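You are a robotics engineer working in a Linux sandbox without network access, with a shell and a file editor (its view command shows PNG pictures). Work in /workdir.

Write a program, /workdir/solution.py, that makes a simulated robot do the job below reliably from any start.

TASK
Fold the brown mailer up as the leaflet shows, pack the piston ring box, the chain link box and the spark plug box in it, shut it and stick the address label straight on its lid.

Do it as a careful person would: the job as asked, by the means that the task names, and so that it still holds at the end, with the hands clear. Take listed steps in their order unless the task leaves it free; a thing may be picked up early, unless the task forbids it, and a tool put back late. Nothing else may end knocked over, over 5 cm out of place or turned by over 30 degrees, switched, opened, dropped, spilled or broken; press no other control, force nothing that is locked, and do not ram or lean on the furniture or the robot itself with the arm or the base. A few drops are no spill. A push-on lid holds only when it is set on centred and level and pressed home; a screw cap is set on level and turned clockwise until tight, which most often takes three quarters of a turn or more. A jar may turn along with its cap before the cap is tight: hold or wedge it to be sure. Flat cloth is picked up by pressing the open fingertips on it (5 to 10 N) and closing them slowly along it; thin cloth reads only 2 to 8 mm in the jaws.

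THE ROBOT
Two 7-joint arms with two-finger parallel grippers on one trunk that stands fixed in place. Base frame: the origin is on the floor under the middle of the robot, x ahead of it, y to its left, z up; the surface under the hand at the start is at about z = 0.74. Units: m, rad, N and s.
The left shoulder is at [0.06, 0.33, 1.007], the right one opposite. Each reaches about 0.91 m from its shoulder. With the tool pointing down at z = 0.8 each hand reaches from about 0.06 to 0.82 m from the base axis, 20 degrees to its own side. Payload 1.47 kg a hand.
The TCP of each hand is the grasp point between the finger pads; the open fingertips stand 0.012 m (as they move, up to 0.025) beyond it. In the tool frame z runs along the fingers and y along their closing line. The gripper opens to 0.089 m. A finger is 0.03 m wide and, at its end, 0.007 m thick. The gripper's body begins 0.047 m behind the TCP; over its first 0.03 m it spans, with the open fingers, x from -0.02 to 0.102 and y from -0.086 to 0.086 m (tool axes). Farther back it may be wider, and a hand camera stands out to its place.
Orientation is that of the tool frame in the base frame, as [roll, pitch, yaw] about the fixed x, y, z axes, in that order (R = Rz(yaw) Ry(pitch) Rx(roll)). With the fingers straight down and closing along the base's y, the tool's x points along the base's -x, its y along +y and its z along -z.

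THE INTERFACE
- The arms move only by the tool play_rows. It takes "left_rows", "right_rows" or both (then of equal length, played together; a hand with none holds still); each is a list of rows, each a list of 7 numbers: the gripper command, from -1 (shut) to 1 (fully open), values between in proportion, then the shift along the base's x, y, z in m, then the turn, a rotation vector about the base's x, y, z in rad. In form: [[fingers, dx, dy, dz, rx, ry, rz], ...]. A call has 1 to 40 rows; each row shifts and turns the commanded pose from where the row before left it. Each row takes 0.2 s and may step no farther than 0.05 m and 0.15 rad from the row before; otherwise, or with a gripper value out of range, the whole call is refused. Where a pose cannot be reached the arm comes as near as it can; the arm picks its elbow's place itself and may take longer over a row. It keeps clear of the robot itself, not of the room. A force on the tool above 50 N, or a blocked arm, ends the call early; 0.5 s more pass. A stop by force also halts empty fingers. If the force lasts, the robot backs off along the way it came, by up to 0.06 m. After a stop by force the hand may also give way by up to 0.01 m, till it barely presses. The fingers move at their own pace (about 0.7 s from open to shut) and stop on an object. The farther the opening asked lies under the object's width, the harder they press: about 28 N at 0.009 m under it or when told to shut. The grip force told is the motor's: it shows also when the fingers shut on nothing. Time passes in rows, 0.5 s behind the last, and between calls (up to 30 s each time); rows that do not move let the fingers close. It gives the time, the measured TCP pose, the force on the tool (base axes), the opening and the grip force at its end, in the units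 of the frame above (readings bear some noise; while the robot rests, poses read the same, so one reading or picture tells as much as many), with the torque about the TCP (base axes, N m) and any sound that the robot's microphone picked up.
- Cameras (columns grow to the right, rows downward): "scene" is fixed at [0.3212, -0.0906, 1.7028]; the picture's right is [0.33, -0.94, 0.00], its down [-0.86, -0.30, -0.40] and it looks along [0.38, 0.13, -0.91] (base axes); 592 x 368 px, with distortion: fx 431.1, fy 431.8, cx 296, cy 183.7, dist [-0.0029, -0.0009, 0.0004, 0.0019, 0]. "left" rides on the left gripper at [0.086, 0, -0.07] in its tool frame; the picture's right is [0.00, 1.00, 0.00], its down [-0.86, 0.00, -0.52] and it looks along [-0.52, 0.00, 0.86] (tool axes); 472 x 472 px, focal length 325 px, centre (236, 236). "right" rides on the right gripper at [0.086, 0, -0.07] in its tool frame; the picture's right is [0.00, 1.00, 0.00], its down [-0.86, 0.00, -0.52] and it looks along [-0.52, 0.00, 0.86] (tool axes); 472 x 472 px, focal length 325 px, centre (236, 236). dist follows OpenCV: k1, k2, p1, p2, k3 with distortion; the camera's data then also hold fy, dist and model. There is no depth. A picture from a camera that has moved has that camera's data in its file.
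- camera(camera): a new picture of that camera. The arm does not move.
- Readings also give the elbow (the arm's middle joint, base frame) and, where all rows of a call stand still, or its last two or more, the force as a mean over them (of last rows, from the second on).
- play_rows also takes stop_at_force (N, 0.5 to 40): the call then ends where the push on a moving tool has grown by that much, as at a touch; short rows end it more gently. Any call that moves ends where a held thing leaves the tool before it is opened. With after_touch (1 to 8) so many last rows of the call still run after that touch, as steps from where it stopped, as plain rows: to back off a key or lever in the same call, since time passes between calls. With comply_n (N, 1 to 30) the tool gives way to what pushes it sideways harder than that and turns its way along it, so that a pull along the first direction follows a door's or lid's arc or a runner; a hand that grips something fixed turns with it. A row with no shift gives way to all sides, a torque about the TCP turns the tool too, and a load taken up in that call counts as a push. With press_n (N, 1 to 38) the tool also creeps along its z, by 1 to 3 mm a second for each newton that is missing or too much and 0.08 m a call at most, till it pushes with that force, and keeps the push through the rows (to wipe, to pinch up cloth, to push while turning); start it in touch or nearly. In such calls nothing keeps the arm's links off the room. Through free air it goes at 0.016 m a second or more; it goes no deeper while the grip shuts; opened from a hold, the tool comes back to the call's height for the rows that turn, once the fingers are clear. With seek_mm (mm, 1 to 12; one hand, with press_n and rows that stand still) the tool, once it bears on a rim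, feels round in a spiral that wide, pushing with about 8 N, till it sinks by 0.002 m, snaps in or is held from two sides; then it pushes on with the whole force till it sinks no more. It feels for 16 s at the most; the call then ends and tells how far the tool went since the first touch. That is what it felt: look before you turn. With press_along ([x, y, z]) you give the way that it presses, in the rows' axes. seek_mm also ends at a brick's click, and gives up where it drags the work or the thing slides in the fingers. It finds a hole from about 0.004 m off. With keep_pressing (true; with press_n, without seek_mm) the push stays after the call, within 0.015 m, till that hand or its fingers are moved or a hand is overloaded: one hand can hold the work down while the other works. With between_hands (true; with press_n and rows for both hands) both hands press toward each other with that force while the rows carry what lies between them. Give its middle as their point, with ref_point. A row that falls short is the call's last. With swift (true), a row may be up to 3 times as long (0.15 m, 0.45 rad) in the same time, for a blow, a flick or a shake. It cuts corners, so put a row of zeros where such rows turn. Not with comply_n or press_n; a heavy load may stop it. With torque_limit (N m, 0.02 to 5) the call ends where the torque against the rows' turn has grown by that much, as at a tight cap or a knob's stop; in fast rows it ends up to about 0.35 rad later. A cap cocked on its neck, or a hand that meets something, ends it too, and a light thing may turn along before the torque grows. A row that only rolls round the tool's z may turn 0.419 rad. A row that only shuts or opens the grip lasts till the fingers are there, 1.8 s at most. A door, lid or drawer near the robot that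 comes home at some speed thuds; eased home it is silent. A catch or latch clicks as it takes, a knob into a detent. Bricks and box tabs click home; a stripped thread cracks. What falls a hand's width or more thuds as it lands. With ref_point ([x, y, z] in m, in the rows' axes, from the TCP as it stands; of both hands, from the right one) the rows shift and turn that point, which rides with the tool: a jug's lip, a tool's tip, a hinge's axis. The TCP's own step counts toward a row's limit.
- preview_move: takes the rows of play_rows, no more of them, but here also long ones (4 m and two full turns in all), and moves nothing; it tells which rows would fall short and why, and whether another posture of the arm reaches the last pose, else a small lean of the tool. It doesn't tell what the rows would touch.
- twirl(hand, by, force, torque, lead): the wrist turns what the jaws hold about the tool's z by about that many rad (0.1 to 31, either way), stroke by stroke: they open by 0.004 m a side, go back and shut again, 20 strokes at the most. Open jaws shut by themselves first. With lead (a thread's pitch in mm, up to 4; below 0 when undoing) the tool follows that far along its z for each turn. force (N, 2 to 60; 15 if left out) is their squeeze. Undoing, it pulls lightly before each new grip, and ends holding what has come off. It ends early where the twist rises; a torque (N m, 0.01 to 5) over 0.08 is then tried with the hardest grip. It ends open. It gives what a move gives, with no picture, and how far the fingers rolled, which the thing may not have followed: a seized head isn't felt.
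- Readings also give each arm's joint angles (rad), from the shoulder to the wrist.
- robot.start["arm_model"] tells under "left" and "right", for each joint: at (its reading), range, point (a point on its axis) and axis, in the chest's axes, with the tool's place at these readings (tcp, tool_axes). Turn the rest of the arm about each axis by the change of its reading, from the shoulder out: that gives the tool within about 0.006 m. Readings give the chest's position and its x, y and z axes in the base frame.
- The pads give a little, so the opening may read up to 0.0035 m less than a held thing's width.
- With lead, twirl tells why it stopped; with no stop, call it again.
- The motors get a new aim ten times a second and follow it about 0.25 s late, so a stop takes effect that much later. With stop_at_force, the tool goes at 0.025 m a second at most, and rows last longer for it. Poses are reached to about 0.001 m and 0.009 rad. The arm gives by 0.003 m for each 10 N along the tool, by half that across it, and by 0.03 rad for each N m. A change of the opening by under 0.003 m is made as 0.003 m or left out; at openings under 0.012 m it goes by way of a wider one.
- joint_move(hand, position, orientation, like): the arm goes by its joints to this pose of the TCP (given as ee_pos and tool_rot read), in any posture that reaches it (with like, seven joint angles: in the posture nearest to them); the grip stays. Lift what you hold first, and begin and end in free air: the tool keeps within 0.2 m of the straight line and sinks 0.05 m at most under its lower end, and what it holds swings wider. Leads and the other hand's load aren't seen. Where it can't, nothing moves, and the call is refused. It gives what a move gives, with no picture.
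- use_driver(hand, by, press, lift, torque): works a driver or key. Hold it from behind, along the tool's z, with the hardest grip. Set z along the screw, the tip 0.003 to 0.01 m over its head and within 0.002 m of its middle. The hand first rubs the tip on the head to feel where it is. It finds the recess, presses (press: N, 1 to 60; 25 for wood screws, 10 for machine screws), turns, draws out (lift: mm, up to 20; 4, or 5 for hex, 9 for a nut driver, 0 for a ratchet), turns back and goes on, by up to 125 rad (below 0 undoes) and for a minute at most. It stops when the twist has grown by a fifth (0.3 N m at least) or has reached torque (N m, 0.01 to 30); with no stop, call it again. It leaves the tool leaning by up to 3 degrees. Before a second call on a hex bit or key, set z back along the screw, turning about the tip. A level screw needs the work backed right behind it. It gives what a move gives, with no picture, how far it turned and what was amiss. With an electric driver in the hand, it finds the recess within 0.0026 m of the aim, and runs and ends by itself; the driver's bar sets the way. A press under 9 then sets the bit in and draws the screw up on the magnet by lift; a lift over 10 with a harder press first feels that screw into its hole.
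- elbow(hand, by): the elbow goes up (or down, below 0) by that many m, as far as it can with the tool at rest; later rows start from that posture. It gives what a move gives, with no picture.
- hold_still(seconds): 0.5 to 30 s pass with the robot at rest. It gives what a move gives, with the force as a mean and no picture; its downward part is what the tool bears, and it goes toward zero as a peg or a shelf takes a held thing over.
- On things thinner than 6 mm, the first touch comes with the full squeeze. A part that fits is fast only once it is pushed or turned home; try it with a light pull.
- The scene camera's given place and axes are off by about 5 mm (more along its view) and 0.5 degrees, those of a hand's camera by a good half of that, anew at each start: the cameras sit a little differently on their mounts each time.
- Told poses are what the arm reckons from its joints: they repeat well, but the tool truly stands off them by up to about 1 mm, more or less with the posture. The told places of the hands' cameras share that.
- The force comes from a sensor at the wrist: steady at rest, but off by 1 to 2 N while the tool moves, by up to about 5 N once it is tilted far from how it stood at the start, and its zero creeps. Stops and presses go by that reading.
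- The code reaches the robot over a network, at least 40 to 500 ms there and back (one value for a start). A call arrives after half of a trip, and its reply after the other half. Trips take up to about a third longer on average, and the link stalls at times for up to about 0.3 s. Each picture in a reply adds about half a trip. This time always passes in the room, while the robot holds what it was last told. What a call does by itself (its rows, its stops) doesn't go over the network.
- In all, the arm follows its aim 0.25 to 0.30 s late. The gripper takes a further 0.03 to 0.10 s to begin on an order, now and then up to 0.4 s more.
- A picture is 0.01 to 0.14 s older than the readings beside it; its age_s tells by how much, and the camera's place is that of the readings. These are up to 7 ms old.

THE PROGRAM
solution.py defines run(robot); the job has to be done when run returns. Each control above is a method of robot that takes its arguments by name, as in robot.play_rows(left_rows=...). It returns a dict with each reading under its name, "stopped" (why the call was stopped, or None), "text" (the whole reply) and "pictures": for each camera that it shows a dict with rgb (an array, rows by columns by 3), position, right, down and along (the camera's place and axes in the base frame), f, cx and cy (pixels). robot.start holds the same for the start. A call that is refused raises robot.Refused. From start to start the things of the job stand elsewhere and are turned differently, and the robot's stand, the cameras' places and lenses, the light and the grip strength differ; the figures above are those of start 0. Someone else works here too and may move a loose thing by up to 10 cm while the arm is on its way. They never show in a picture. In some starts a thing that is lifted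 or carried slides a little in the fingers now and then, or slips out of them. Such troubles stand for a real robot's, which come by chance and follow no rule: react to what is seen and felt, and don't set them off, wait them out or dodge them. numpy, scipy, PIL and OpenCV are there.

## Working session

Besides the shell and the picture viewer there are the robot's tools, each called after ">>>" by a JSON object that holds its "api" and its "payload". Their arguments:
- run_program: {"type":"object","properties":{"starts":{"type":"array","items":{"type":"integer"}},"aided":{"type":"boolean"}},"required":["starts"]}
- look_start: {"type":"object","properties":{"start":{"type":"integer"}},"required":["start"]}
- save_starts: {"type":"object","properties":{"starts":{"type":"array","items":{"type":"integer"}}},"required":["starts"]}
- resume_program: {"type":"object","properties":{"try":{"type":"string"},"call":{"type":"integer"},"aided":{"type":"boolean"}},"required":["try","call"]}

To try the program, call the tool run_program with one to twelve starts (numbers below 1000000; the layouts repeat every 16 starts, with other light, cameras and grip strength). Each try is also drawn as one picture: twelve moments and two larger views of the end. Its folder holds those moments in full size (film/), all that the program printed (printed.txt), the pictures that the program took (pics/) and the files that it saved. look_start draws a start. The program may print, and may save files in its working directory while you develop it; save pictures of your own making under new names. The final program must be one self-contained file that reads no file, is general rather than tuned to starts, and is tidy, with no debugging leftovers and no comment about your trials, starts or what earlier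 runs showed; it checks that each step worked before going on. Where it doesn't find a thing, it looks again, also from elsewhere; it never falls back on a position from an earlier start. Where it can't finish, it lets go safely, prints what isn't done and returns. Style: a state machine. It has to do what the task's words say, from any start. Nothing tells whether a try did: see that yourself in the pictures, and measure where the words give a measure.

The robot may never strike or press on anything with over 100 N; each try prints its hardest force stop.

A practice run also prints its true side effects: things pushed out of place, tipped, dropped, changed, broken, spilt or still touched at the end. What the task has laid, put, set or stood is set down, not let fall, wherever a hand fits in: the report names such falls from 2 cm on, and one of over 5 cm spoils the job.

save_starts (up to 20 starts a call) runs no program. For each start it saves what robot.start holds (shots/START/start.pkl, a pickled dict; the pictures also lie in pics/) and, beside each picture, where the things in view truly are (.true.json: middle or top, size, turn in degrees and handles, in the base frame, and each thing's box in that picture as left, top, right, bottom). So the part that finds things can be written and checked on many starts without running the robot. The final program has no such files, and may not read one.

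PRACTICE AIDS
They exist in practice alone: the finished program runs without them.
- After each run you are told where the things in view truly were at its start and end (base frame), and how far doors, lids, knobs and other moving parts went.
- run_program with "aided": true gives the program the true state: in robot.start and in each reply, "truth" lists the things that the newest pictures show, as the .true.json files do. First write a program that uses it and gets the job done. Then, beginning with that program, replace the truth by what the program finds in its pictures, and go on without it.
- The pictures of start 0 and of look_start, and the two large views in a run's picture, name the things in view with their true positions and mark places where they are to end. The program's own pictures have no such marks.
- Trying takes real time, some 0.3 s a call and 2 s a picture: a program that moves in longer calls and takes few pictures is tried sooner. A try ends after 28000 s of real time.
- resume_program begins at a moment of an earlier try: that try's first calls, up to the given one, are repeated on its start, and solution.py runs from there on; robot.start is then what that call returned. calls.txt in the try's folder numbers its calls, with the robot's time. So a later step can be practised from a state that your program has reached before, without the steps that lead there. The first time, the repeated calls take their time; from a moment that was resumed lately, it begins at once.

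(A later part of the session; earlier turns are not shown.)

View /workdir/tmp/m_scene0.png

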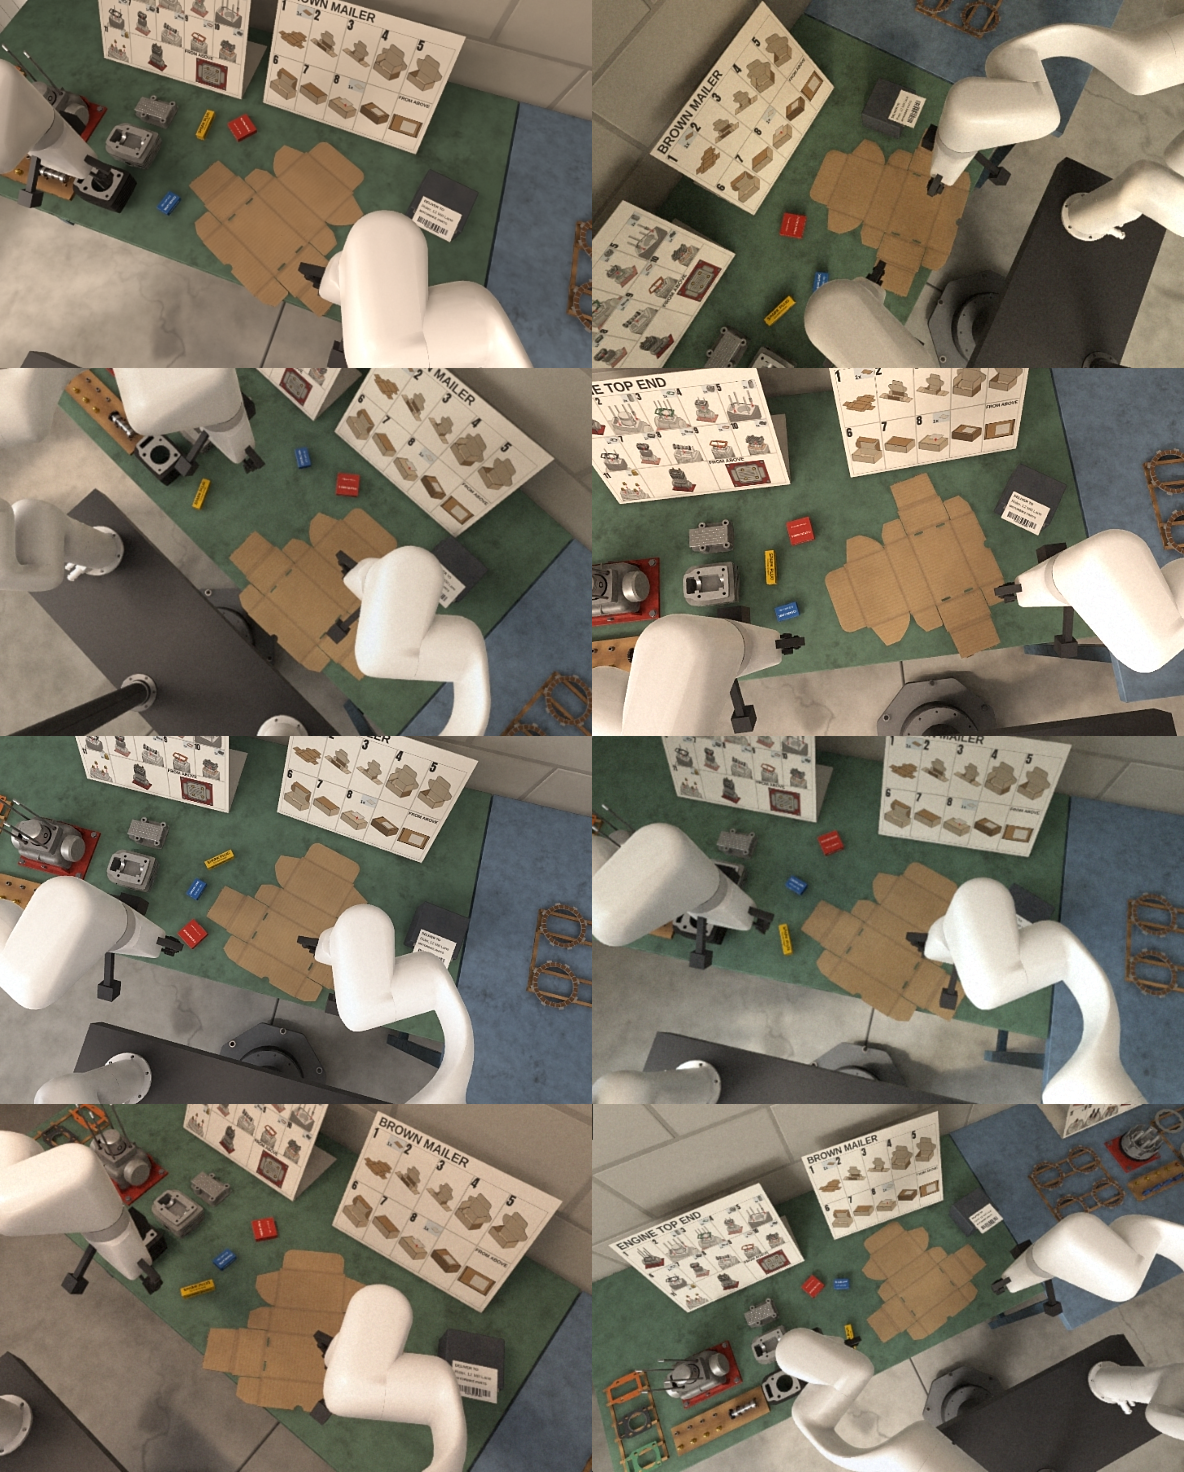

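View /workdir/tmp/m_scene1.png

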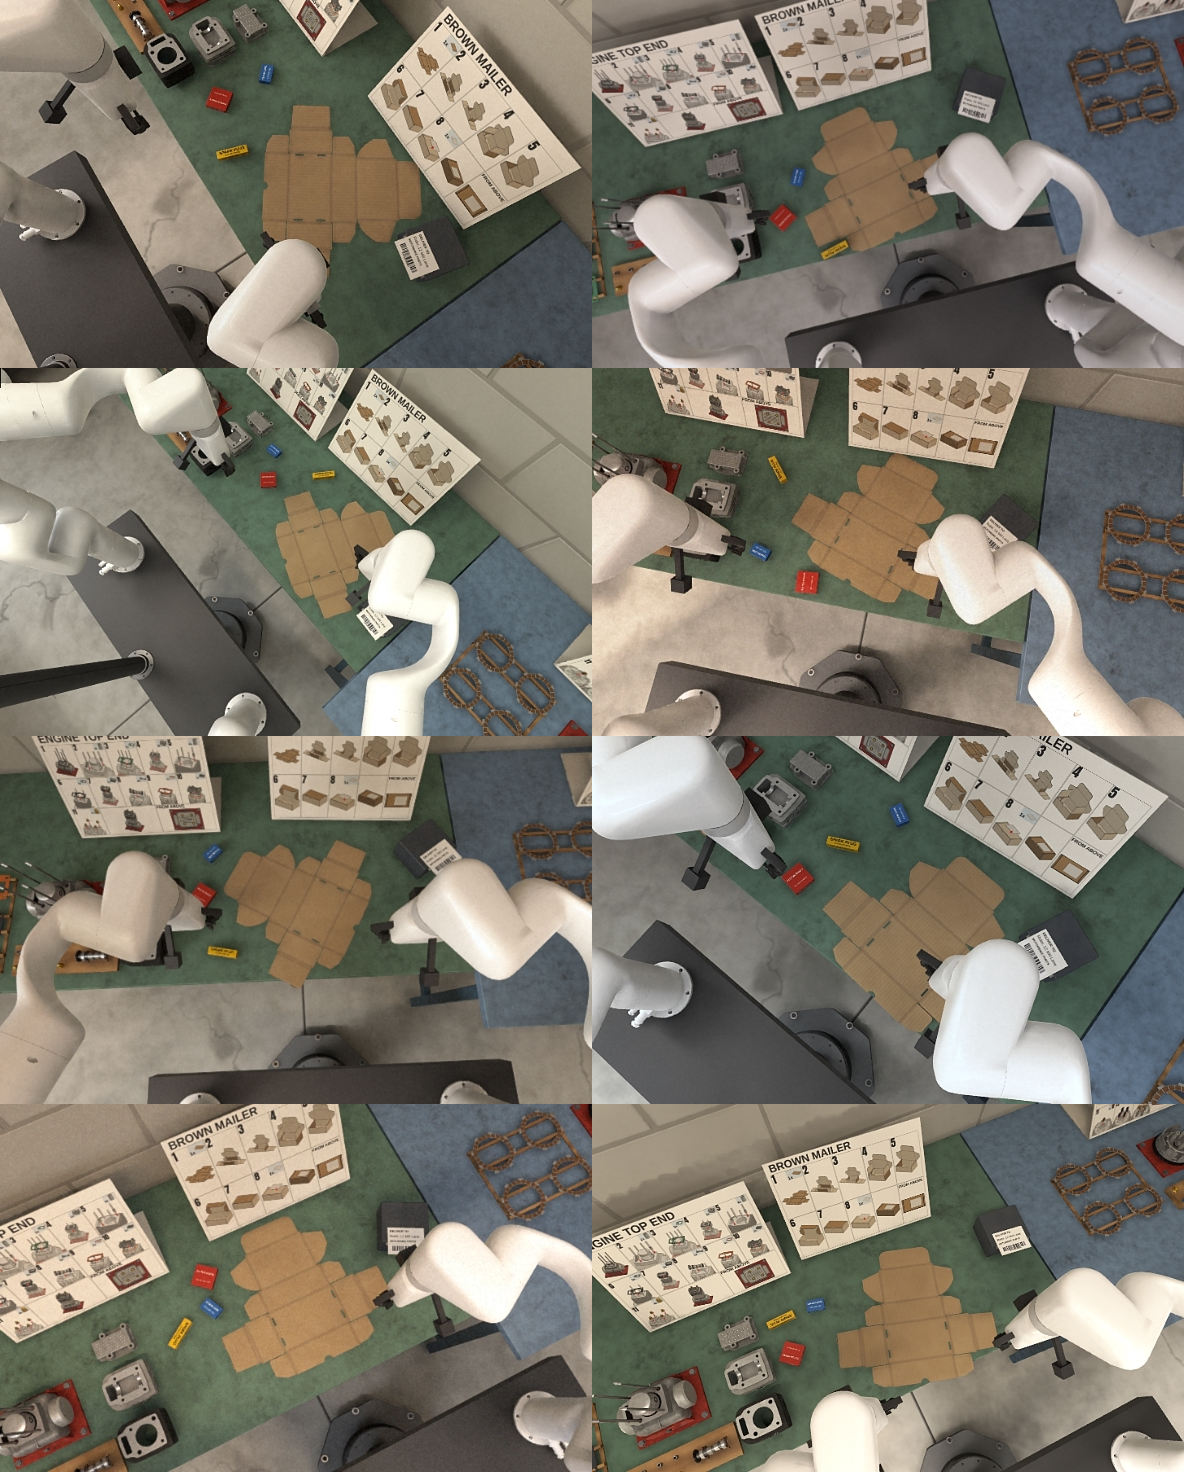

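View /workdir/tmp/leaf.png

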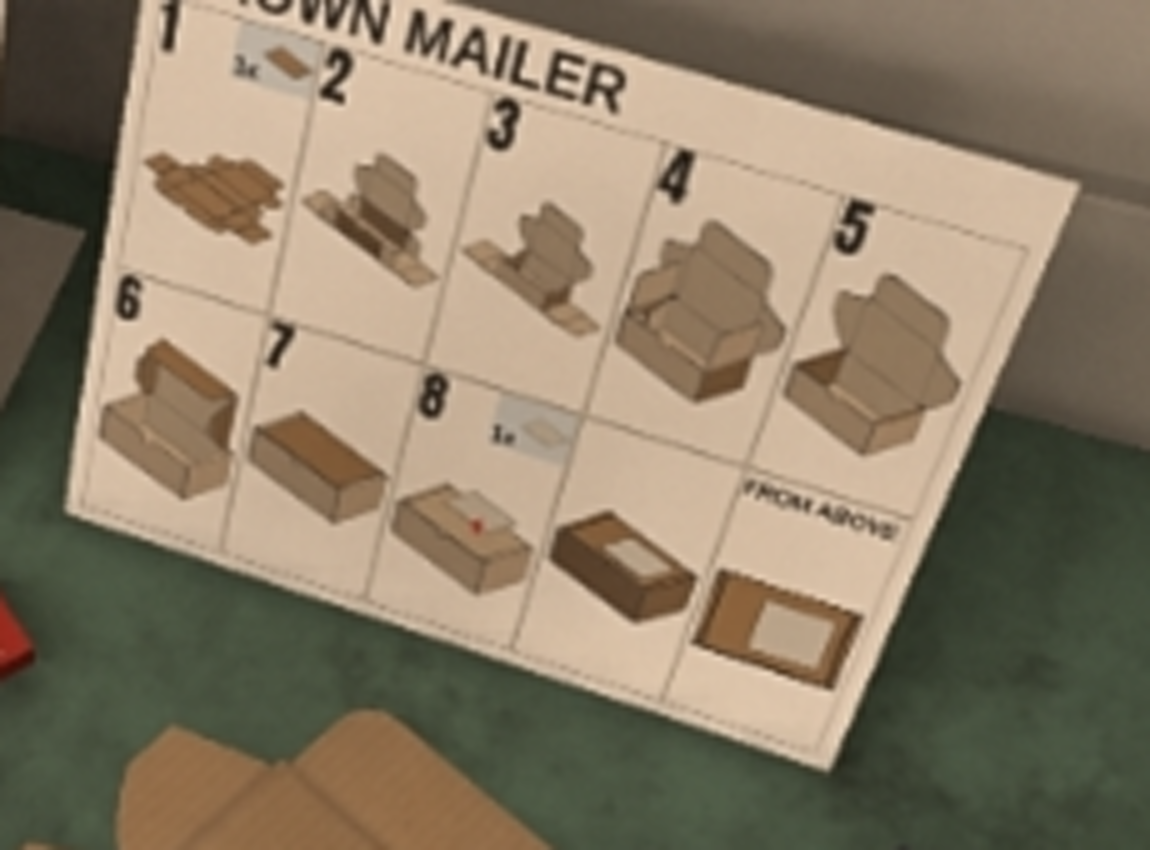

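```bash
cd /workdir; cat > solution.py <<'EOF'
import numpy as np
from scipy.spatial.transform import Rotation as Rot
def rot_of(r,h): return Rot.from_euler('xyz', r[h+'_tool_rot']).as_matrix()
def frame(z, x):
    z=np.array(z,float); z/=np.linalg.norm(z); x=np.array(x,float); x-=z*(x@z); x/=np.linalg.norm(x)
    return np.column_stack([x,np.cross(z,x),z])
def run(robot):
    st={'r':robot.start}
    def go(h,p,R,g=1):
        r=st['r']; p0=np.array(r[h+'_ee_pos']); R0=rot_of(r,h)
        d=np.array(p)-p0; w=Rot.from_matrix(R@R0.T).as_rotvec()
        n=int(max(np.linalg.norm(d)/0.04,np.linalg.norm(w)/0.12,1))+1
        st['r']=robot.play_rows(**{h+'_rows':[[g,*(d/n),*(w/n)]]*n})
        print(st['r']['text']); print(list(st['r'].keys()), list(st['r'].get('pictures',{}).keys()))
    def pic(c):
        r=robot.camera(camera=c); print(r['text'])
        if 'truth' in r: print(r['truth'])
    D=frame([0,0,-1],[-1,0,0])
    go('left',[0.45,0.45,1.1],D)
    go('right',[0.45,-0.4,1.1],D)
    pic('scene')
    go('right',[0.78,0.06,1.0],frame([0.5,0,-0.866],[-1,0,0]))
    pic('right')
    go('right',[0.85,0.12,0.96],frame([0.5,0,-0.866],[-1,0,0]))
    pic('right')
    go('right',[0.85,0.0,0.96],frame([0.5,0,-0.866],[-1,0,0]))
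    pic('right')
    go('right',[0.6,0.06,1.0],frame([-0.4,0,-0.9],[-1,0,0]))
    pic('right')
    go('right',[0.53,0.0,0.85],frame([-0.4,0,-0.9],[-1,0,0]))
    pic('right')
    go('right',[0.68,0.04,0.85],frame([-0.4,0,-0.9],[-1,0,0]))
    pic('right')
    go('right',[0.66,-0.26,0.9],D)
    pic('right')
    go('right',[0.60,-0.26,0.82],frame([0.7,0,-0.7],[-1,0,0]))
    pic('right')
    go('right',[0.50,-0.16,1.0],D)
    go('left',[0.50,0.1,1.0],frame([0,-0.85,-0.52],[0,0.52,-0.85]))
    pic('left')
    go('right',[0.50,-0.16,1.0],D,-1)
    pic('left'); pic('right')
    go('right',[0.50,-0.16,1.0],frame([0,0,-1],[0,-1,0]),-1)
    pic('left')
    go('right',[0.50,-0.16,1.0],frame([0,0,-1],[0,-1,0]),1)
    pic('left'); pic('scene')
    print([a for a in dir(robot) if not a.startswith('__')])
EOF
```

```text
(no output)
```

>>> {"api": "run_program", "payload": {"starts": [0], "aided": true}}

```text
start 0: the program ran to its end; ended at 34 s after 30 calls; force stops 0; side effects: none; picture: runs/002_start0/film.png
truly, at the start (base frame, m): brown mailer middle [0.573, 0.088, 0.741], turned -115.0 degrees; piston ring box middle [0.814, 0.246, 0.748], turned -128.0 degrees; brown mailer inside top [0.576, 0.086, 0.743], turned -115.0 degrees; chain link box middle [0.562, 0.331, 0.748], turned 168.0 degrees; spark plug box middle [0.79, 0.338, 0.75], turned 3.0 degrees; address label middle [0.71, -0.266, 0.815], turned -100.0 degrees; new cylinder barrel middle [0.54, 0.478, 0.778], turned -90.0 degrees; new cylinder head middle [0.667, 0.478, 0.766], turned -90.0 degrees; brown mailer left front ear middle [0.543, 0.224, 0.741], turned to -0.0 degrees (shut 90.0, open 0.0); new camshaft middle [0.53, 0.626, 0.768], turned -90.0 degrees; brown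 mailer right inner wall middle [0.492, -0.086, 0.741], turned to 0.0 degrees (shut 90.0, open 0.0); brown mailer left inner wall middle [0.653, 0.261, 0.741], turned to 0.0 degrees (shut 90.0, open 0.0); brown mailer right wall top middle [0.506, -0.055, 0.741], turned to 0.0 degrees (shut 90.0, open 0.0); brown mailer left wall top middle [0.639, 0.23, 0.741], turned to 0.0 degrees (shut 90.0, open 0.0); brown mailer right outer wall middle [0.521, -0.024, 0.741], turned to -0.0 degrees (shut 90.0, open 0.0); brown mailer left outer wall middle [0.624, 0.199, 0.741], turned to -0.0 degrees (shut 90.0, open 0.0)
truly, at the end (base frame, m): brown mailer middle [0.573, 0.088, 0.741], turned -115.0 degrees; piston ring box middle [0.814, 0.246, 0.748], turned -128.0 degrees; brown mailer inside top [0.576, 0.086, 0.743], turned -115.0 degrees; chain link box middle [0.562, 0.331, 0.748], turned 168.0 degrees; spark plug box middle [0.79, 0.338, 0.75], turned 3.0 degrees; address label middle [0.71, -0.266, 0.815], turned -100.0 degrees; brown mailer front wall middle [0.495, 0.123, 0.741], turned to 0.0 degrees (shut 90.0, open 0.0); brown mailer right inner wall middle [0.492, -0.086, 0.741], turned to 0.0 degrees (shut 90.0, open 0.0); brown mailer right front ear middle [0.45, 0.022, 0.741], turned to -0.0 degrees (shut 90.0, open 0.0); brown mailer right wall top middle [0.506, -0.055, 0.741], turned to 0.0 degrees (shut 90.0, open 0.0); brown mailer right outer wall middle [0.521, -0.024, 0.741], turned to -0.0 degrees (shut 90.0, open 0.0); brown mailer left front ear middle [0.543, 0.224, 0.741], turned to -0.0 degrees (shut 90.0, open 0.0); brown mailer right back ear middle [0.602, -0.049, 0.741], turned to 0.0 degrees (shut 90.0, open 0.0); brown mailer back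 wall middle [0.65, 0.052, 0.741], turned to -0.0 degrees (shut 90.0, open 0.0); brown mailer left outer wall middle [0.624, 0.199, 0.741], turned to -0.0 degrees (shut 90.0, open 0.0); brown mailer left wall top middle [0.639, 0.23, 0.741], turned to 0.0 degrees (shut 90.0, open 0.0)
truly, parts that move: brown mailer left front ear turns from 90 (shut) to 0 (open) degrees: -0 at the start, -0 to -0 on the way, -0 at the end; brown mailer right inner wall turns from 90 (shut) to 0 (open) degrees: 0 at the start, 0 to 0 on the way, 0 at the end; brown mailer left inner wall turns from 90 (shut) to 0 (open) degrees: 0 at the start, 0 to 0 on the way, 0 at the end; brown mailer right wall top turns from 90 (shut) to 0 (open) degrees: 0 at the start, 0 to 0 on the way, 0 at the end; brown mailer left wall top turns from 90 (shut) to 0 (open) degrees: 0 at the start, 0 to 0 on the way, 0 at the end; brown mailer right outer wall turns from 90 (shut) to 0 (open) degrees: -0 at the start, -0 to -0 on the way, -0 at the end; brown mailer left outer wall turns from 90 (shut) to 0 (open) degrees: -0 at the start, -0 to -0 on the way, -0 at the end; brown mailer right front ear turns from 90 (shut) to 0 (open) degrees: -0 at the start, -0 to -0 on the way, -0 at the end
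76]}, {'name': 'address label', 'centre': [0.71, -0.266, 0.815], 'size': [0.09, 0.07, 0.0], 'yaw': -100.0, 'tilt': 0, 'foot_top_z': [0.815, 0.816]}, {'name': 'brown mailer front wall', 'centre': [0.495, 0.123, 0.741], 'moves': 'turns', 'axis': [0.42, 0.91, 0.0], 'pivot': [0.524, 0.11, 0.741], 'now': 0.0, 'shut_open': [90.0, 0.0]}, {'name': 'brown mailer right inner wall', 'centre': [0.492, -0.086, 0.741], 'handles': [[0.482, -0.107, 0.741]], 'moves': 'turns', 'axis': [-0.91, 0.42, 0.0], 'pivot': [0.505, -0.058, 0.741], 'now': 0.0, 'shut_open': [90.0, 0.0]}, {'name': 'brown mailer right front ear', 'centre': [0.45, 0.022, 0.741], 'handles': [[0.445, 0.004, 0.741]], 'moves': 'turns', 'axis': [-0.91, 0.42, 0.0], 'pivot': [0.458, 0.044, 0.741], 'now': -0.0, 'shut_open': [90.0, 0.0]}, {'name': 'brown mailer right wall top', 'centre': [0.506, -0.055, 0.741], 'moves': 'turns', 'axis': [-0.91, 0.42, 0.0], 'pivot': [0.508, -0.052, 0.741], 'now': 0.0, 'shut_open': [90.0, 0.0]}, {'name': 'brown mailer right outer wall', 'centre': [0.521, -0.024, 0.741], 'moves': 'turns', 'axis': [-0.91, 0.42, 0.0], 'pivot': [0.534, 0.005, 0.741], 'now': -0.0, 'shut_open': [90.0, 0.0]}, {'name': 'brown mailer left front ear', 'centre': [0.543, 0.224, 0.741], 'handles': [[0.554, 0.239, 0.741]], 'moves': 'turns', 'axis': [0.91, -0.42, 0.0], 'pivot': [0.531, 0.203, 0.741], 'now': -0.0, 'shut_open': [90.0, 0.0]}, {'name': 'brown mailer right back ear', 'centre': [0.602, -0.049, 0.741], 'handles': [[0.591, -0.064, 0.741]], 'moves': 'turns', 'axis': [-0.91, 0.42, 0.0], 'pivot': [0.614, -0.028, 0.741], 'now': 0.0, 'shut_open': [90.0, 0.0]}, {'name': 'brown mailer back wall', 'centre': [0.65, 0.052, 0.741], 'moves': 'turns', 'axis': [-0.42, -0.91, 0.0], 'pivot': [0.622, 0.065, 0.741], 'now': -0.0, 'shut_open':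 [90.0, 0.0]}, {'name': 'brown mailer left outer wall', 'centre': [0.624, 0.199, 0.741], 'moves': 'turns', 'axis': [0.91, -0.42, 0.0], 'pivot': [0.611, 0.17, 0.741], 'now': -0.0, 'shut_open': [90.0, 0.0]}, {'name': 'brown mailer right lid wing', 'centre': [0.683, -0.077, 0.741], 'handles': [[0.683, -0.102, 0.741]], 'moves': 'turns', 'axis': [-0.91, 0.42, 0.0], 'pivot': [0.691, -0.055, 0.741], 'now': 0.0, 'shut_open': [90.0, 0.0]}, {'name': 'brown mailer left back ear', 'centre': [0.696, 0.153, 0.741], 'handles': [[0.7, 0.171, 0.741]], 'moves': 'turns', 'axis': [0.91, -0.42, 0.0], 'pivot': [0.688, 0.131, 0.741], 'now': 0.0, 'shut_open': [90.0, 0.0]}]
['Refused', '_answer', '_n', 'start']
```

```bash
cd /workdir; ls runs/002_start0 runs/002_start0/*/; cat runs/002_start0/calls.txt | cut -c1-150; head -c 3000 runs/002_start0/printed.txt
```

```text
runs/002_start0:
calls.txt
film
film.png
pics
printed.txt
solution.py

runs/002_start0/film/:
00_0s.png
01_4s.png
02_4s.png
03_9s.png
04_15s.png
05_21s.png
06_21s.png
07_27s.png
08_33s.png
09_34s.png
10_34s.png
11_34s.png

runs/002_start0/pics/:
000_left.json
000_left.png
000_right.json
000_right.png
000_scene.json
000_scene.png
003_scene.json
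003_scene.png
005_right.json
005_right.png
007_right.json
007_right.png
010_right.json
010_right.png
012_right.json
012_right.png
014_right.json
014_right.png
017_right.json
017_right.png
019_right.json
019_right.png
022_right.json
022_right.png
026_left.json
026_left.png
028_left.json
028_left.png
029_right.json
029_right.png
032_left.json
032_left.png
034_left.json
034_left.png
035_scene.json
035_scene.png
1 1.6 s play_rows
2 3.6 s play_rows
3 3.7 s camera
4 7.7 s play_rows
5 7.8 s camera
6 8.6 s play_rows
7 8.8 s camera
8 9.7 s play_rows
9 9.8 s camera
10 10.6 s play_rows
11 10.7 s camera
12 13.3 s play_rows
13 13.4 s camera
14 14.8 s play_rows
15 14.9 s camera
16 18.1 s play_rows
17 18.2 s camera
18 21.1 s play_rows
19 21.2 s camera
20 23.4 s play_rows
21 27.2 s play_rows
22 27.4 s camera
23 28.4 s play_rows
24 28.5 s camera
25 28.7 s camera
26 32.8 s play_rows
27 32.9 s camera
28 33.8 s play_rows
29 33.9 s camera
30 34.1 s camera
t: 1.6
left_ee_pos: [0.4497, 0.4496, 1.1004]
left_tool_rot: [-3.142, 0.004, -3.142]
left_ft_force: [-0.1, 0.0, 0.3]
left_torque: [-0.01, -0.02, 0.0]
left_finger_gap: 0.0888
left_finger_force: 0.0
left_joint angles: [-0.469, -0.239, 0.147, 1.908, 0.035, 1.468, 2.812]
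left_elbow: [0.0461, 0.3149, 1.3038]
right_ee_pos: [0.4447, -0.1301, 1.0556]
right_tool_rot: [3.141, 0.0, 3.14]
right_ft_force: [0.0, 0.1, 0.1]
right_torque: [0.0, 0.01, 0.01]
right_finger_gap: 0.0888
right_finger_force: 0.1
right_joint angles: [0.974, -0.175, -0.452, 1.955, -0.079, 1.344, -2.595]
right_elbow: [0.0761, -0.3469, 1.3039]
left joints allow a turn about the tool's z of: [5.934, -0.175]
chest position: [-0.0, 0.0001, 1.0071]
chest axes: [[1.0, 0.0001, 0.0], [-0.0001, 1.0, 0.0], [0.0, 0.0, 1.0]]
['stopped', 'text', 't', 'left_ee_pos', 'left_tool_rot', 'left_ft_force', 'left_torque', 'left_finger_gap', 'left_finger_force', 'left_joint angles', 'left_elbow', 'right_ee_pos', 'right_tool_rot', 'right_ft_force', 'right_torque', 'right_finger_gap', 'right_finger_force', 'right_joint angles', 'right_elbow', "left joints allow a turn about the tool's z of", 'chest position', 'chest axes', 'truth', 'pictures'] []
t: 3.6
left_ee_pos: [0.4499, 0.4499, 1.0999]
left_tool_rot: [-3.142, 0.002, -3.142]
left_ft_force: [-0.1, -0.1, -0.1]
left_torque: [0.0, -0.03, -0.01]
left_finger_gap: 0.0888
left_finger_force: 0.1
left_joint angles: [-0.469, -0.237, 0.147, 1.906, 0.035, 1.47, 2.812]
left_elbow: [0.0469, 0.3149, 1.3041]
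right_ee_pos: [0.4499, -0.4006, 1.0992]
right_tool_rot: [3.14, 0.0, 3.141]
right_ft_force: [0.0, -0.1, -0.2]
right_torque: [0.02, 0.02, -0.01]
right_finger_gap: 0.0888
right_finger_force: 0.1
right_joint angles: [0.782, -0.41, -0.761, 1.934, -0.278, 1.515, -3.061]
right_elbow: [0.027, -0.413, 1.2912]
right joints allow a turn about the tool's z of: [6.283, -0.873]
chest position: [-0.0, 0.0001, 1.0071]
chest axes: [[1.0, 0.0, 0.0], [0.0, 1.0, 0.0], [0.0, 0.0, 1.0]]
['stopped', 'text', 't', 'left_ee_pos', 'left_tool_rot', 'left_ft_force', 'left_torque', 'left_finger_gap', 'left_finger_force', 'left_joint angles', 'left_elbow', 'right_ee_pos', 'right_tool_rot', 'right_ft_force', 'right_torque', 'right_finger_gap', 'right_finger_force', 'right_joint angles', 'right_elbow', "right joints allow a turn about the tool's z of", 'chest position', 'chest axes', 'truth', 'pictures'] []
taken
[{'name': 'brown mailer', 'centre': [0.573, 0.088, 0.741], 'size': [0.181, 0.108, 0.003], 'yaw': -115.0, 'tilt': 0, 'foot_top_z': [0.74, 0.743]}, {'name': 'piston ring box', 'centre': [0.814, 0.246, 0.748], 'size': [0.056, 0.056, 0.016], 'yaw': -128.0, 'tilt': 0, 'foot_top_z': [0.74, 0.756]}, {'name': 'brown mailer inside', 'top': [0.576, 0.086, 0.743], 'size': [0.137, 0.081], 'yaw': -115.0}, {'name': 'chain link box', 'centre': [0.562, 0.331, 0.748], 'size': [0.05, 0.032, 0.016], 'yaw': 168.0, 'tilt': 0, 'foot_top_z': [0.74, 0.756]}, {'name': 'spark plug box', 'centre': [0.79, 0.338, 0.75], 'size'
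```

```bash
cd /workdir; cat > mont.py <<'EOF'
import sys, cv2, numpy as np
def mont(files,out,cols=3,scale=1.0,label=True):
    ims=[cv2.imread(f) for f in files]
    h=max(i.shape[0] for i in ims); w=max(i.shape[1] for i in ims)
    o=[]
    for f,i in zip(files,ims):
        c=np.zeros((h,w,3),np.uint8); c[:i.shape[0],:i.shape[1]]=i
        if scale!=1: c=cv2.resize(c,None,fx=scale,fy=scale,interpolation=cv2.INTER_CUBIC if scale>1 else cv2.INTER_AREA)
        if label: cv2.putText(c,f.split('/')[-1][:-4],(4,14),cv2.FONT_HERSHEY_SIMPLEX,0.5,(0,255,255),1)
        o.append(c)
    while len(o)%cols: o.append(np.zeros_like(o[0]))
    cv2.imwrite(out,np.vstack([np.hstack(o[i:i+cols]) for i in range(0,len(o),cols)]))
if __name__=='__main__':
    mont(sys.argv[4:],sys.argv[1],int(sys.argv[2]),float(sys.argv[3]))
EOF
P=runs/002_start0/pics; python3 mont.py tmp/a.png 3 1 $P/005_right.png $P/007_right.png $P/010_right.png $P/012_right.png $P/014_right.png $P/017_right.png;  python3 mont.py tmp/b.png 3 1 $P/019_right.png $P/022_right.png $P/026_left.png $P/028_left.png $P/032_left.png $P/034_left.png; grep -n -i -E "stopped|short|reach" runs/002_start0/printed.txt | grep -v "^[0-9]*:\['stopped" | cut -c1-300
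```

```text
62:right hand out of reach, approached as far as the arm can: row 15 (row 15: the arm is stretched; short by 0.029 m and 0.017 rad)
86:right hand out of reach, approached as far as the arm can: row 1 (row 1: the arm is stretched; short by 0.032 m and 0.0 rad)
110:right hand out of reach, approached as far as the arm can: row 1 (row 1: the arm is stretched; short by 0.031 m and 0.0 rad)
134:right hand out of reach, approached as far as the arm can: row 1 (row 1: the arm is stretched; short by 0.016 m and 0.087 rad)
181:right hand out of reach, approached as far as the arm can: row 2 (row 2: the arm is stretched; short by 0.021 m and 0.0 rad)
320:right hand out of reach, approached as far as the arm can: row 12 (row 12: joint 7 at its end (1 is at the shoulder); short by 0.001 m and 0.105 rad)
344:right hand out of reach, approached as far as the arm can: row 1 (row 1: joint 7 at its end (1 is at the shoulder); short by 0.001 m and 0.087 rad)
```

View /workdir/tmp/a.png

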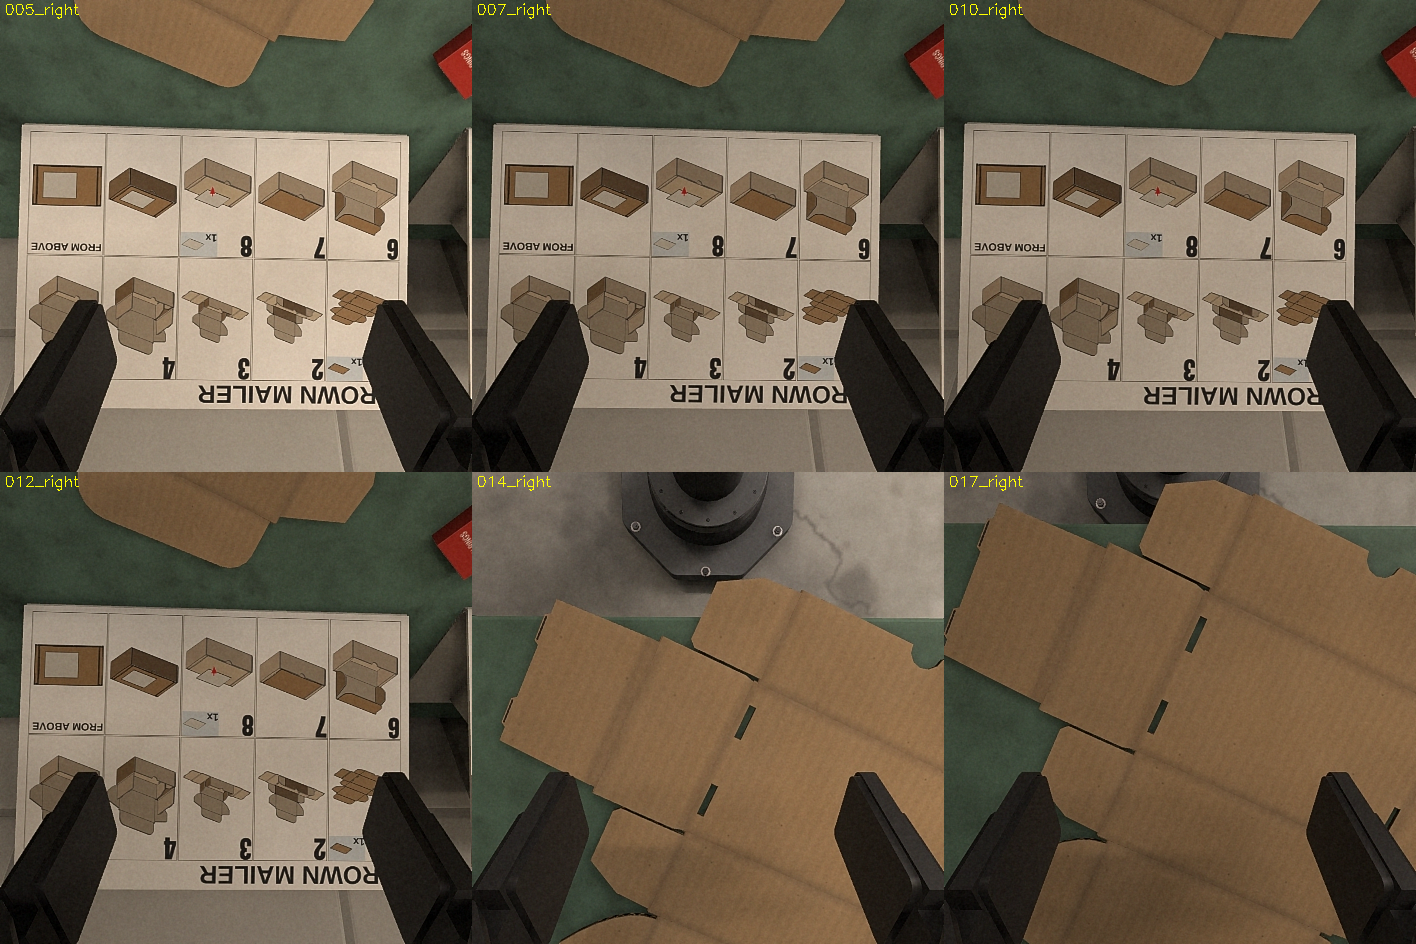

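View /workdir/tmp/b.png

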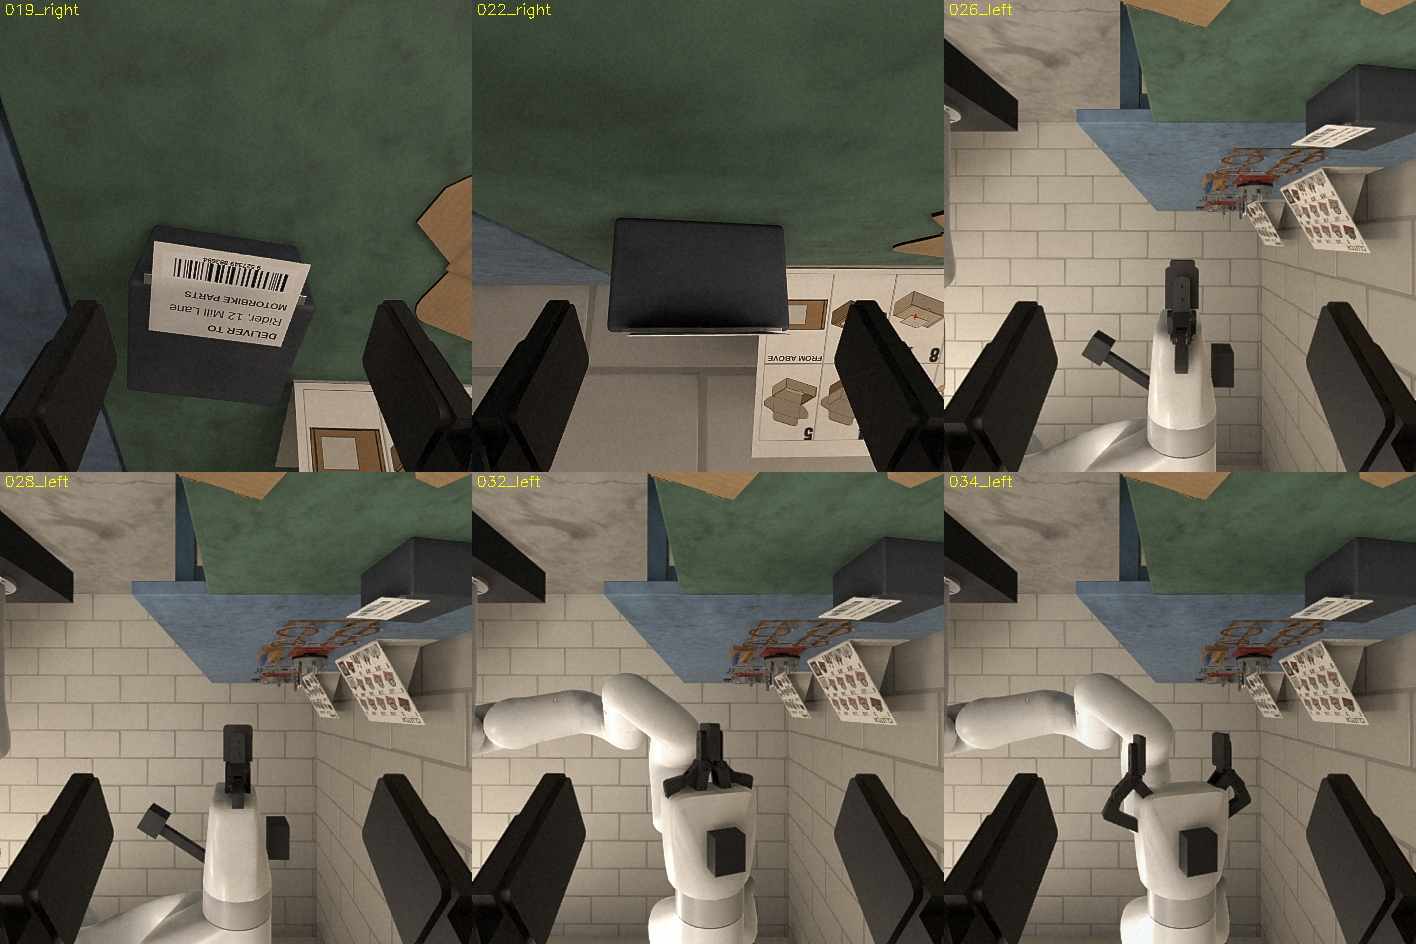

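```bash
cd /workdir; python3 -c "
import cv2, numpy as np
im=cv2.imread('runs/002_start0/pics/005_right.png')[120:410,20:412][::-1,::-1]
cv2.imwrite('tmp/a.png',cv2.resize(im,None,fx=3.6,fy=3.6,interpolation=cv2.INTER_LANCZOS4))
o=[]
for n in ['026','028','032','034']:
    im=cv2.imread(f'runs/002_start0/pics/{n}_left.png')[240:472,130:320]
    im=(255*(im/255.)**0.6).astype(np.uint8)
    o.append(cv2.resize(im,None,fx=2,fy=2,interpolation=cv2.INTER_LANCZOS4))
cv2.imwrite('tmp/b.png',np.hstack(o))
"
python3 - <<'EOF'
import json,glob,numpy as np,collections,re,ast
acc=collections.defaultdict(list)
def add(things):
    m=[t for t in things if t['name']=='brown mailer']
    if not m: return
    m=m[0]; a=np.radians(m['yaw']); R=np.array([[np.cos(a),np.sin(a),0],[-np.sin(a),np.cos(a),0],[0,0,1]]); c=np.array(m['centre'])
    for t in things:
        if 'moves' in t:
            acc[t['name']].append(np.r_[R@(np.array(t['centre'])-c),R@(np.array(t['pivot'])-c),R@np.array(t['axis']), R@(np.array(t['handles'][0])-c) if 'handles' in t else np.zeros(3),t['shut_open']])
        if 'top' in t: acc[t['name']].append(R@(np.array(t['top'])-c))
for f in glob.glob('/workdir/shots/*/pics/*scene.true.json'): add(json.load(open(f))['things'])
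for l in open('/workdir/runs/002_start0/printed.txt'):
    if l.startswith("[{'name"): add(ast.literal_eval(l))
np.set_printoptions(precision=4,suppress=True,linewidth=200)
for k in sorted(acc): print(k,len(acc[k]),np.mean(acc[k],0))
EOF
```

```text
brown mailer back wall 24 [ 0.0001  0.0852  0.      0.0001  0.054   0.      1.0017  0.0016  0.      0.      0.      0.     90.      0.    ]
brown mailer front wall 21 [ 0.0004 -0.0854  0.      0.0003 -0.054   0.     -1.0016 -0.0013  0.      0.      0.      0.     90.      0.    ]
brown mailer inside 31 [0.0003 0.0038 0.002 ]
brown mailer left back ear 9 [-0.111   0.0842  0.     -0.0875  0.0862  0.     -0.0016  1.0021  0.     -0.129   0.0803  0.     90.      0.    ]
brown mailer left front ear 15 [-0.111  -0.0844  0.     -0.087  -0.0865  0.     -0.0025  1.0019  0.     -0.1291 -0.0807  0.     90.      0.    ]
brown mailer left inner wall 10 [-0.1916  0.0001  0.     -0.1605  0.0001  0.     -0.0003  1.0013  0.     -0.2149  0.0001  0.     90.      0.    ]
brown mailer left lid wing 5 [-0.1032  0.1693  0.     -0.0794  0.1674  0.     -0.0045  1.0023  0.     -0.1258  0.1798  0.     90.      0.    ]
brown mailer left outer wall 16 [-0.1223 -0.0005  0.     -0.0905 -0.0002  0.     -0.0027  1.0021  0.      0.      0.      0.     90.      0.    ]
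brown mailer left wall top 14 [-0.157  -0.0001  0.     -0.1536 -0.0003  0.     -0.0015  1.0018  0.      0.      0.      0.     90.      0.    ]
brown mailer lid 12 [ 0.0003  0.1692  0.      0.0003  0.1172  0.      1.0018  0.0036  0.      0.      0.      0.     90.      0.    ]
brown mailer right back ear 26 [ 0.1116  0.084   0.      0.0876  0.0861  0.      0.0016 -1.0016  0.      0.1298  0.0803  0.     90.      0.    ]
brown mailer right front ear 21 [ 0.1115 -0.0839  0.      0.0879 -0.0861  0.      0.0017 -1.0014  0.      0.1299 -0.0805  0.     90.      0.    ]
brown mailer right inner wall 24 [ 0.1917 -0.0001  0.      0.1608 -0.0001  0.      0.0016 -1.0015  0.      0.2149 -0.0001  0.     90.      0.    ]
brown mailer right lid wing 15 [ 0.103   0.1695  0.      0.0797  0.1676  0.      0.0023 -1.0015  0.      0.1256  0.1801  0.     90.      0.    ]
brown mailer right outer wall 24 [ 0.123   0.0001  0.      0.0913 -0.0002  0.      0.0016 -1.0015  0.      0.      0.      0.     90.      0.    ]
brown mailer right wall top 24 [ 0.1576 -0.0003  0.      0.1541  0.      0.      0.0016 -1.0015  0.      0.      0.      0.     90.      0.    ]
brown mailer tuck flap 8 [-0.0002  0.2493  0.     -0.0005  0.2216  0.      1.0022  0.0026  0.      0.0002  0.2695  0.     90.      0.    ]
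```

View /workdir/tmp/a.png

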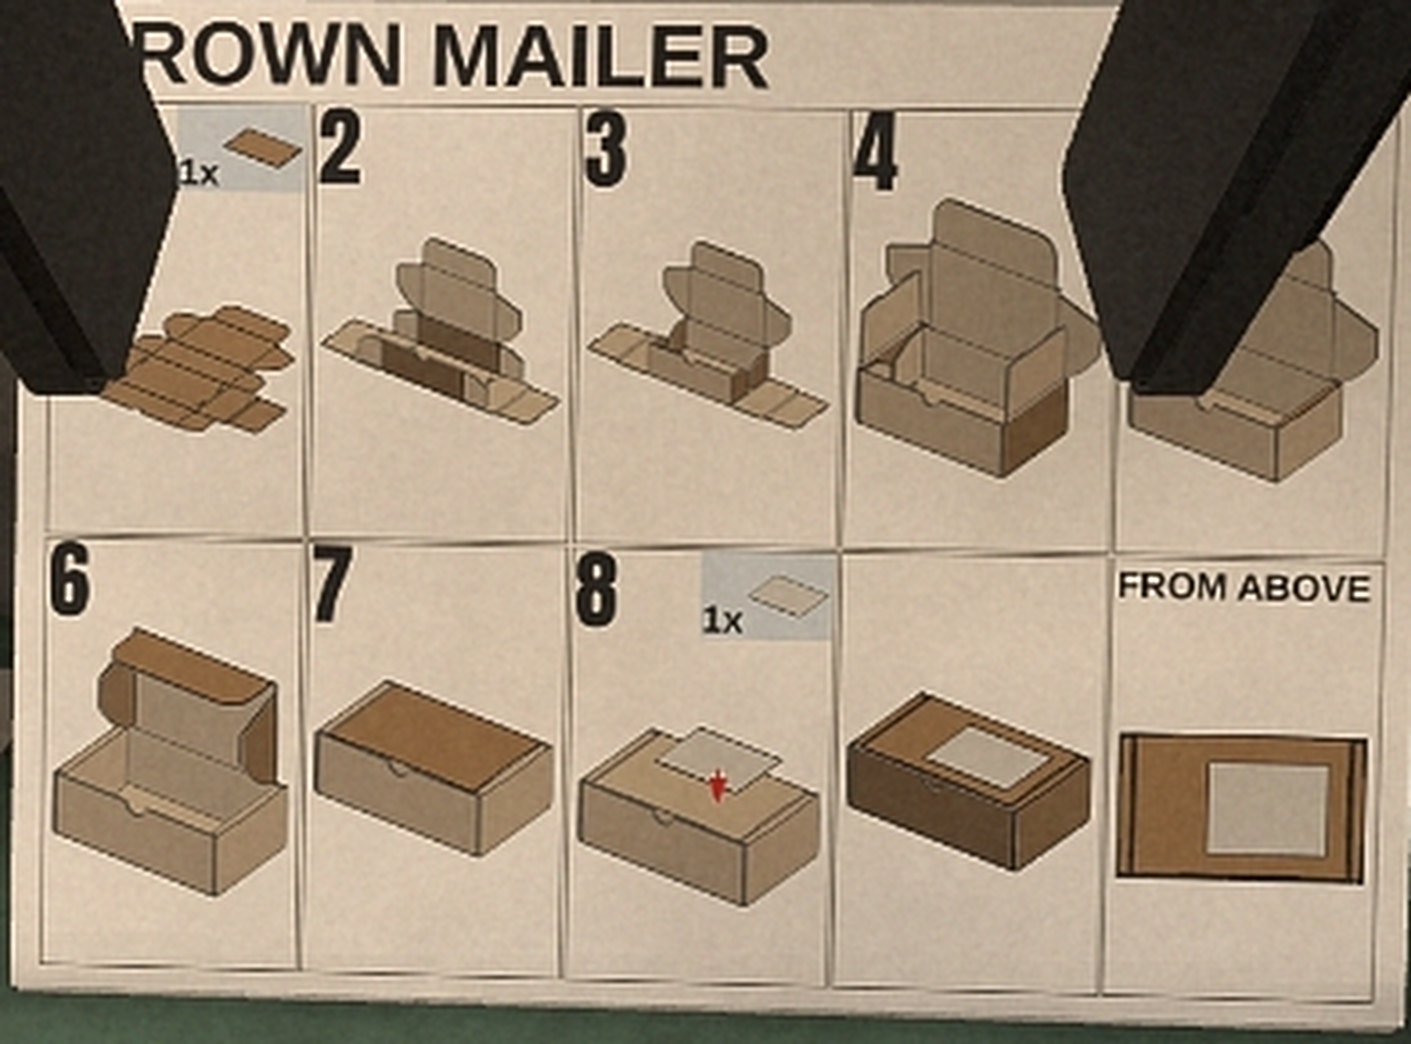

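View /workdir/tmp/b.png

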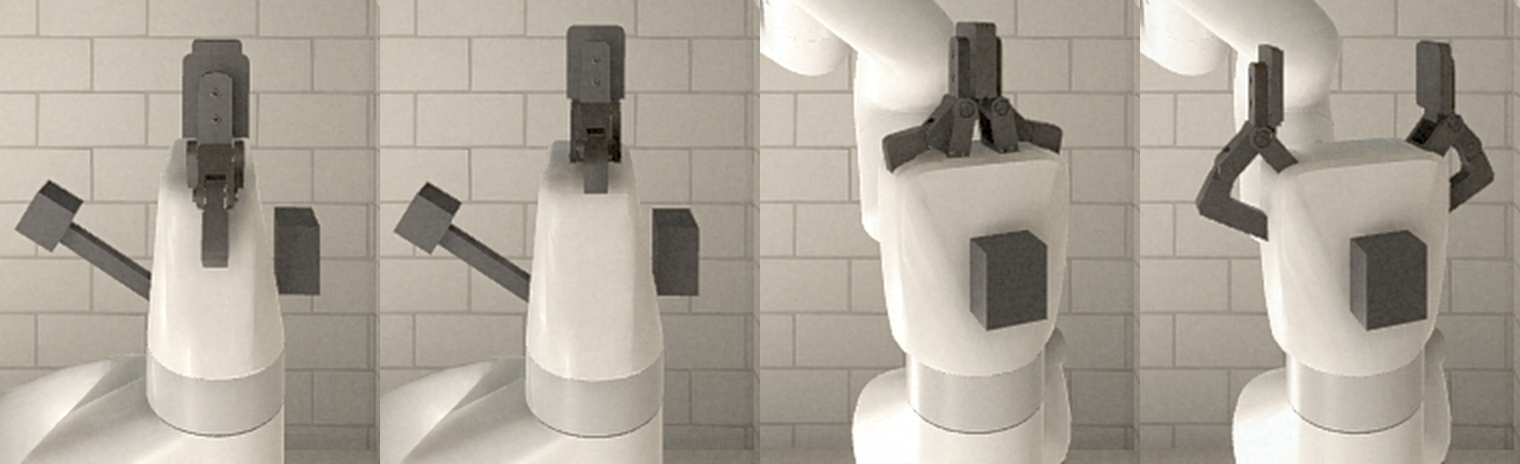

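```bash
cd /workdir
cat > geo.py <<'EOF'
import numpy as np, cv2, json, pickle
def project(cam,P):
    d=np.asarray(P,float)-np.array(cam['position'])
    z=d@np.array(cam['along']); x=(d@np.array(cam['right']))/z; y=(d@np.array(cam['down']))/z
    if cam.get('dist') is not None:
        k1,k2,p1,p2,k3=cam['dist']; r2=x*x+y*y; s=1+r2*(k1+r2*(k2+r2*k3))
        x,y=x*s+2*p1*x*y+p2*(r2+2*x*x), y*s+p1*(r2+2*y*y)+2*p2*x*y
    return np.stack([cam['f']*x+cam['cx'],cam.get('fy',cam['f'])*y+cam['cy']],-1),z
def load(path):
    cam=json.load(open(path.replace('.png','.json'))); cam['rgb']=cv2.imread(path)[:,:,::-1].copy(); return cam
def ortho(cam,o,u,v,nu,nv,step):
    a,b=np.meshgrid(np.arange(nu)*step,np.arange(nv)*step)
    P=np.array(o)+a[...,None]*np.array(u)+b[...,None]*np.array(v)
    uv,z=project(cam,P); uv[z<=0]=-1
    uv=(uv-0.5).astype(np.float32)
    return cv2.remap(cam['rgb'],uv[...,0],uv[...,1],cv2.INTER_CUBIC)
EOF
python3 - <<'EOF'
import sys; sys.path.insert(0,'/workdir')
from geo import *
o=[]
for i in range(16):
    cam=load(f'/workdir/shots/{i}/pics/000_scene.png')
    im=ortho(cam,[1.0,0.6,0.74],[0,-1,0],[-1,0,0],400,290,0.003)[:,:,::-1].copy()
    for x in np.arange(0.2,1.0,0.1): cv2.line(im,(0,int((1-x)/0.003)),(8,int((1-x)/0.003)),(255,255,0),1); cv2.putText(im,f'{x:.1f}',(8,int((1-x)/0.003)+4),0,0.35,(255,255,0))
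    cv2.line(im,(200,0),(200,290),(255,255,0),1)
    cv2.putText(im,str(i),(360,20),0,0.7,(0,255,255),2)
    o.append(im)
cv2.imwrite('/workdir/tmp/a.png',np.vstack([np.hstack(o[i:i+4]) for i in range(0,16,4)]))
EOF
```

```text
(no output)
```

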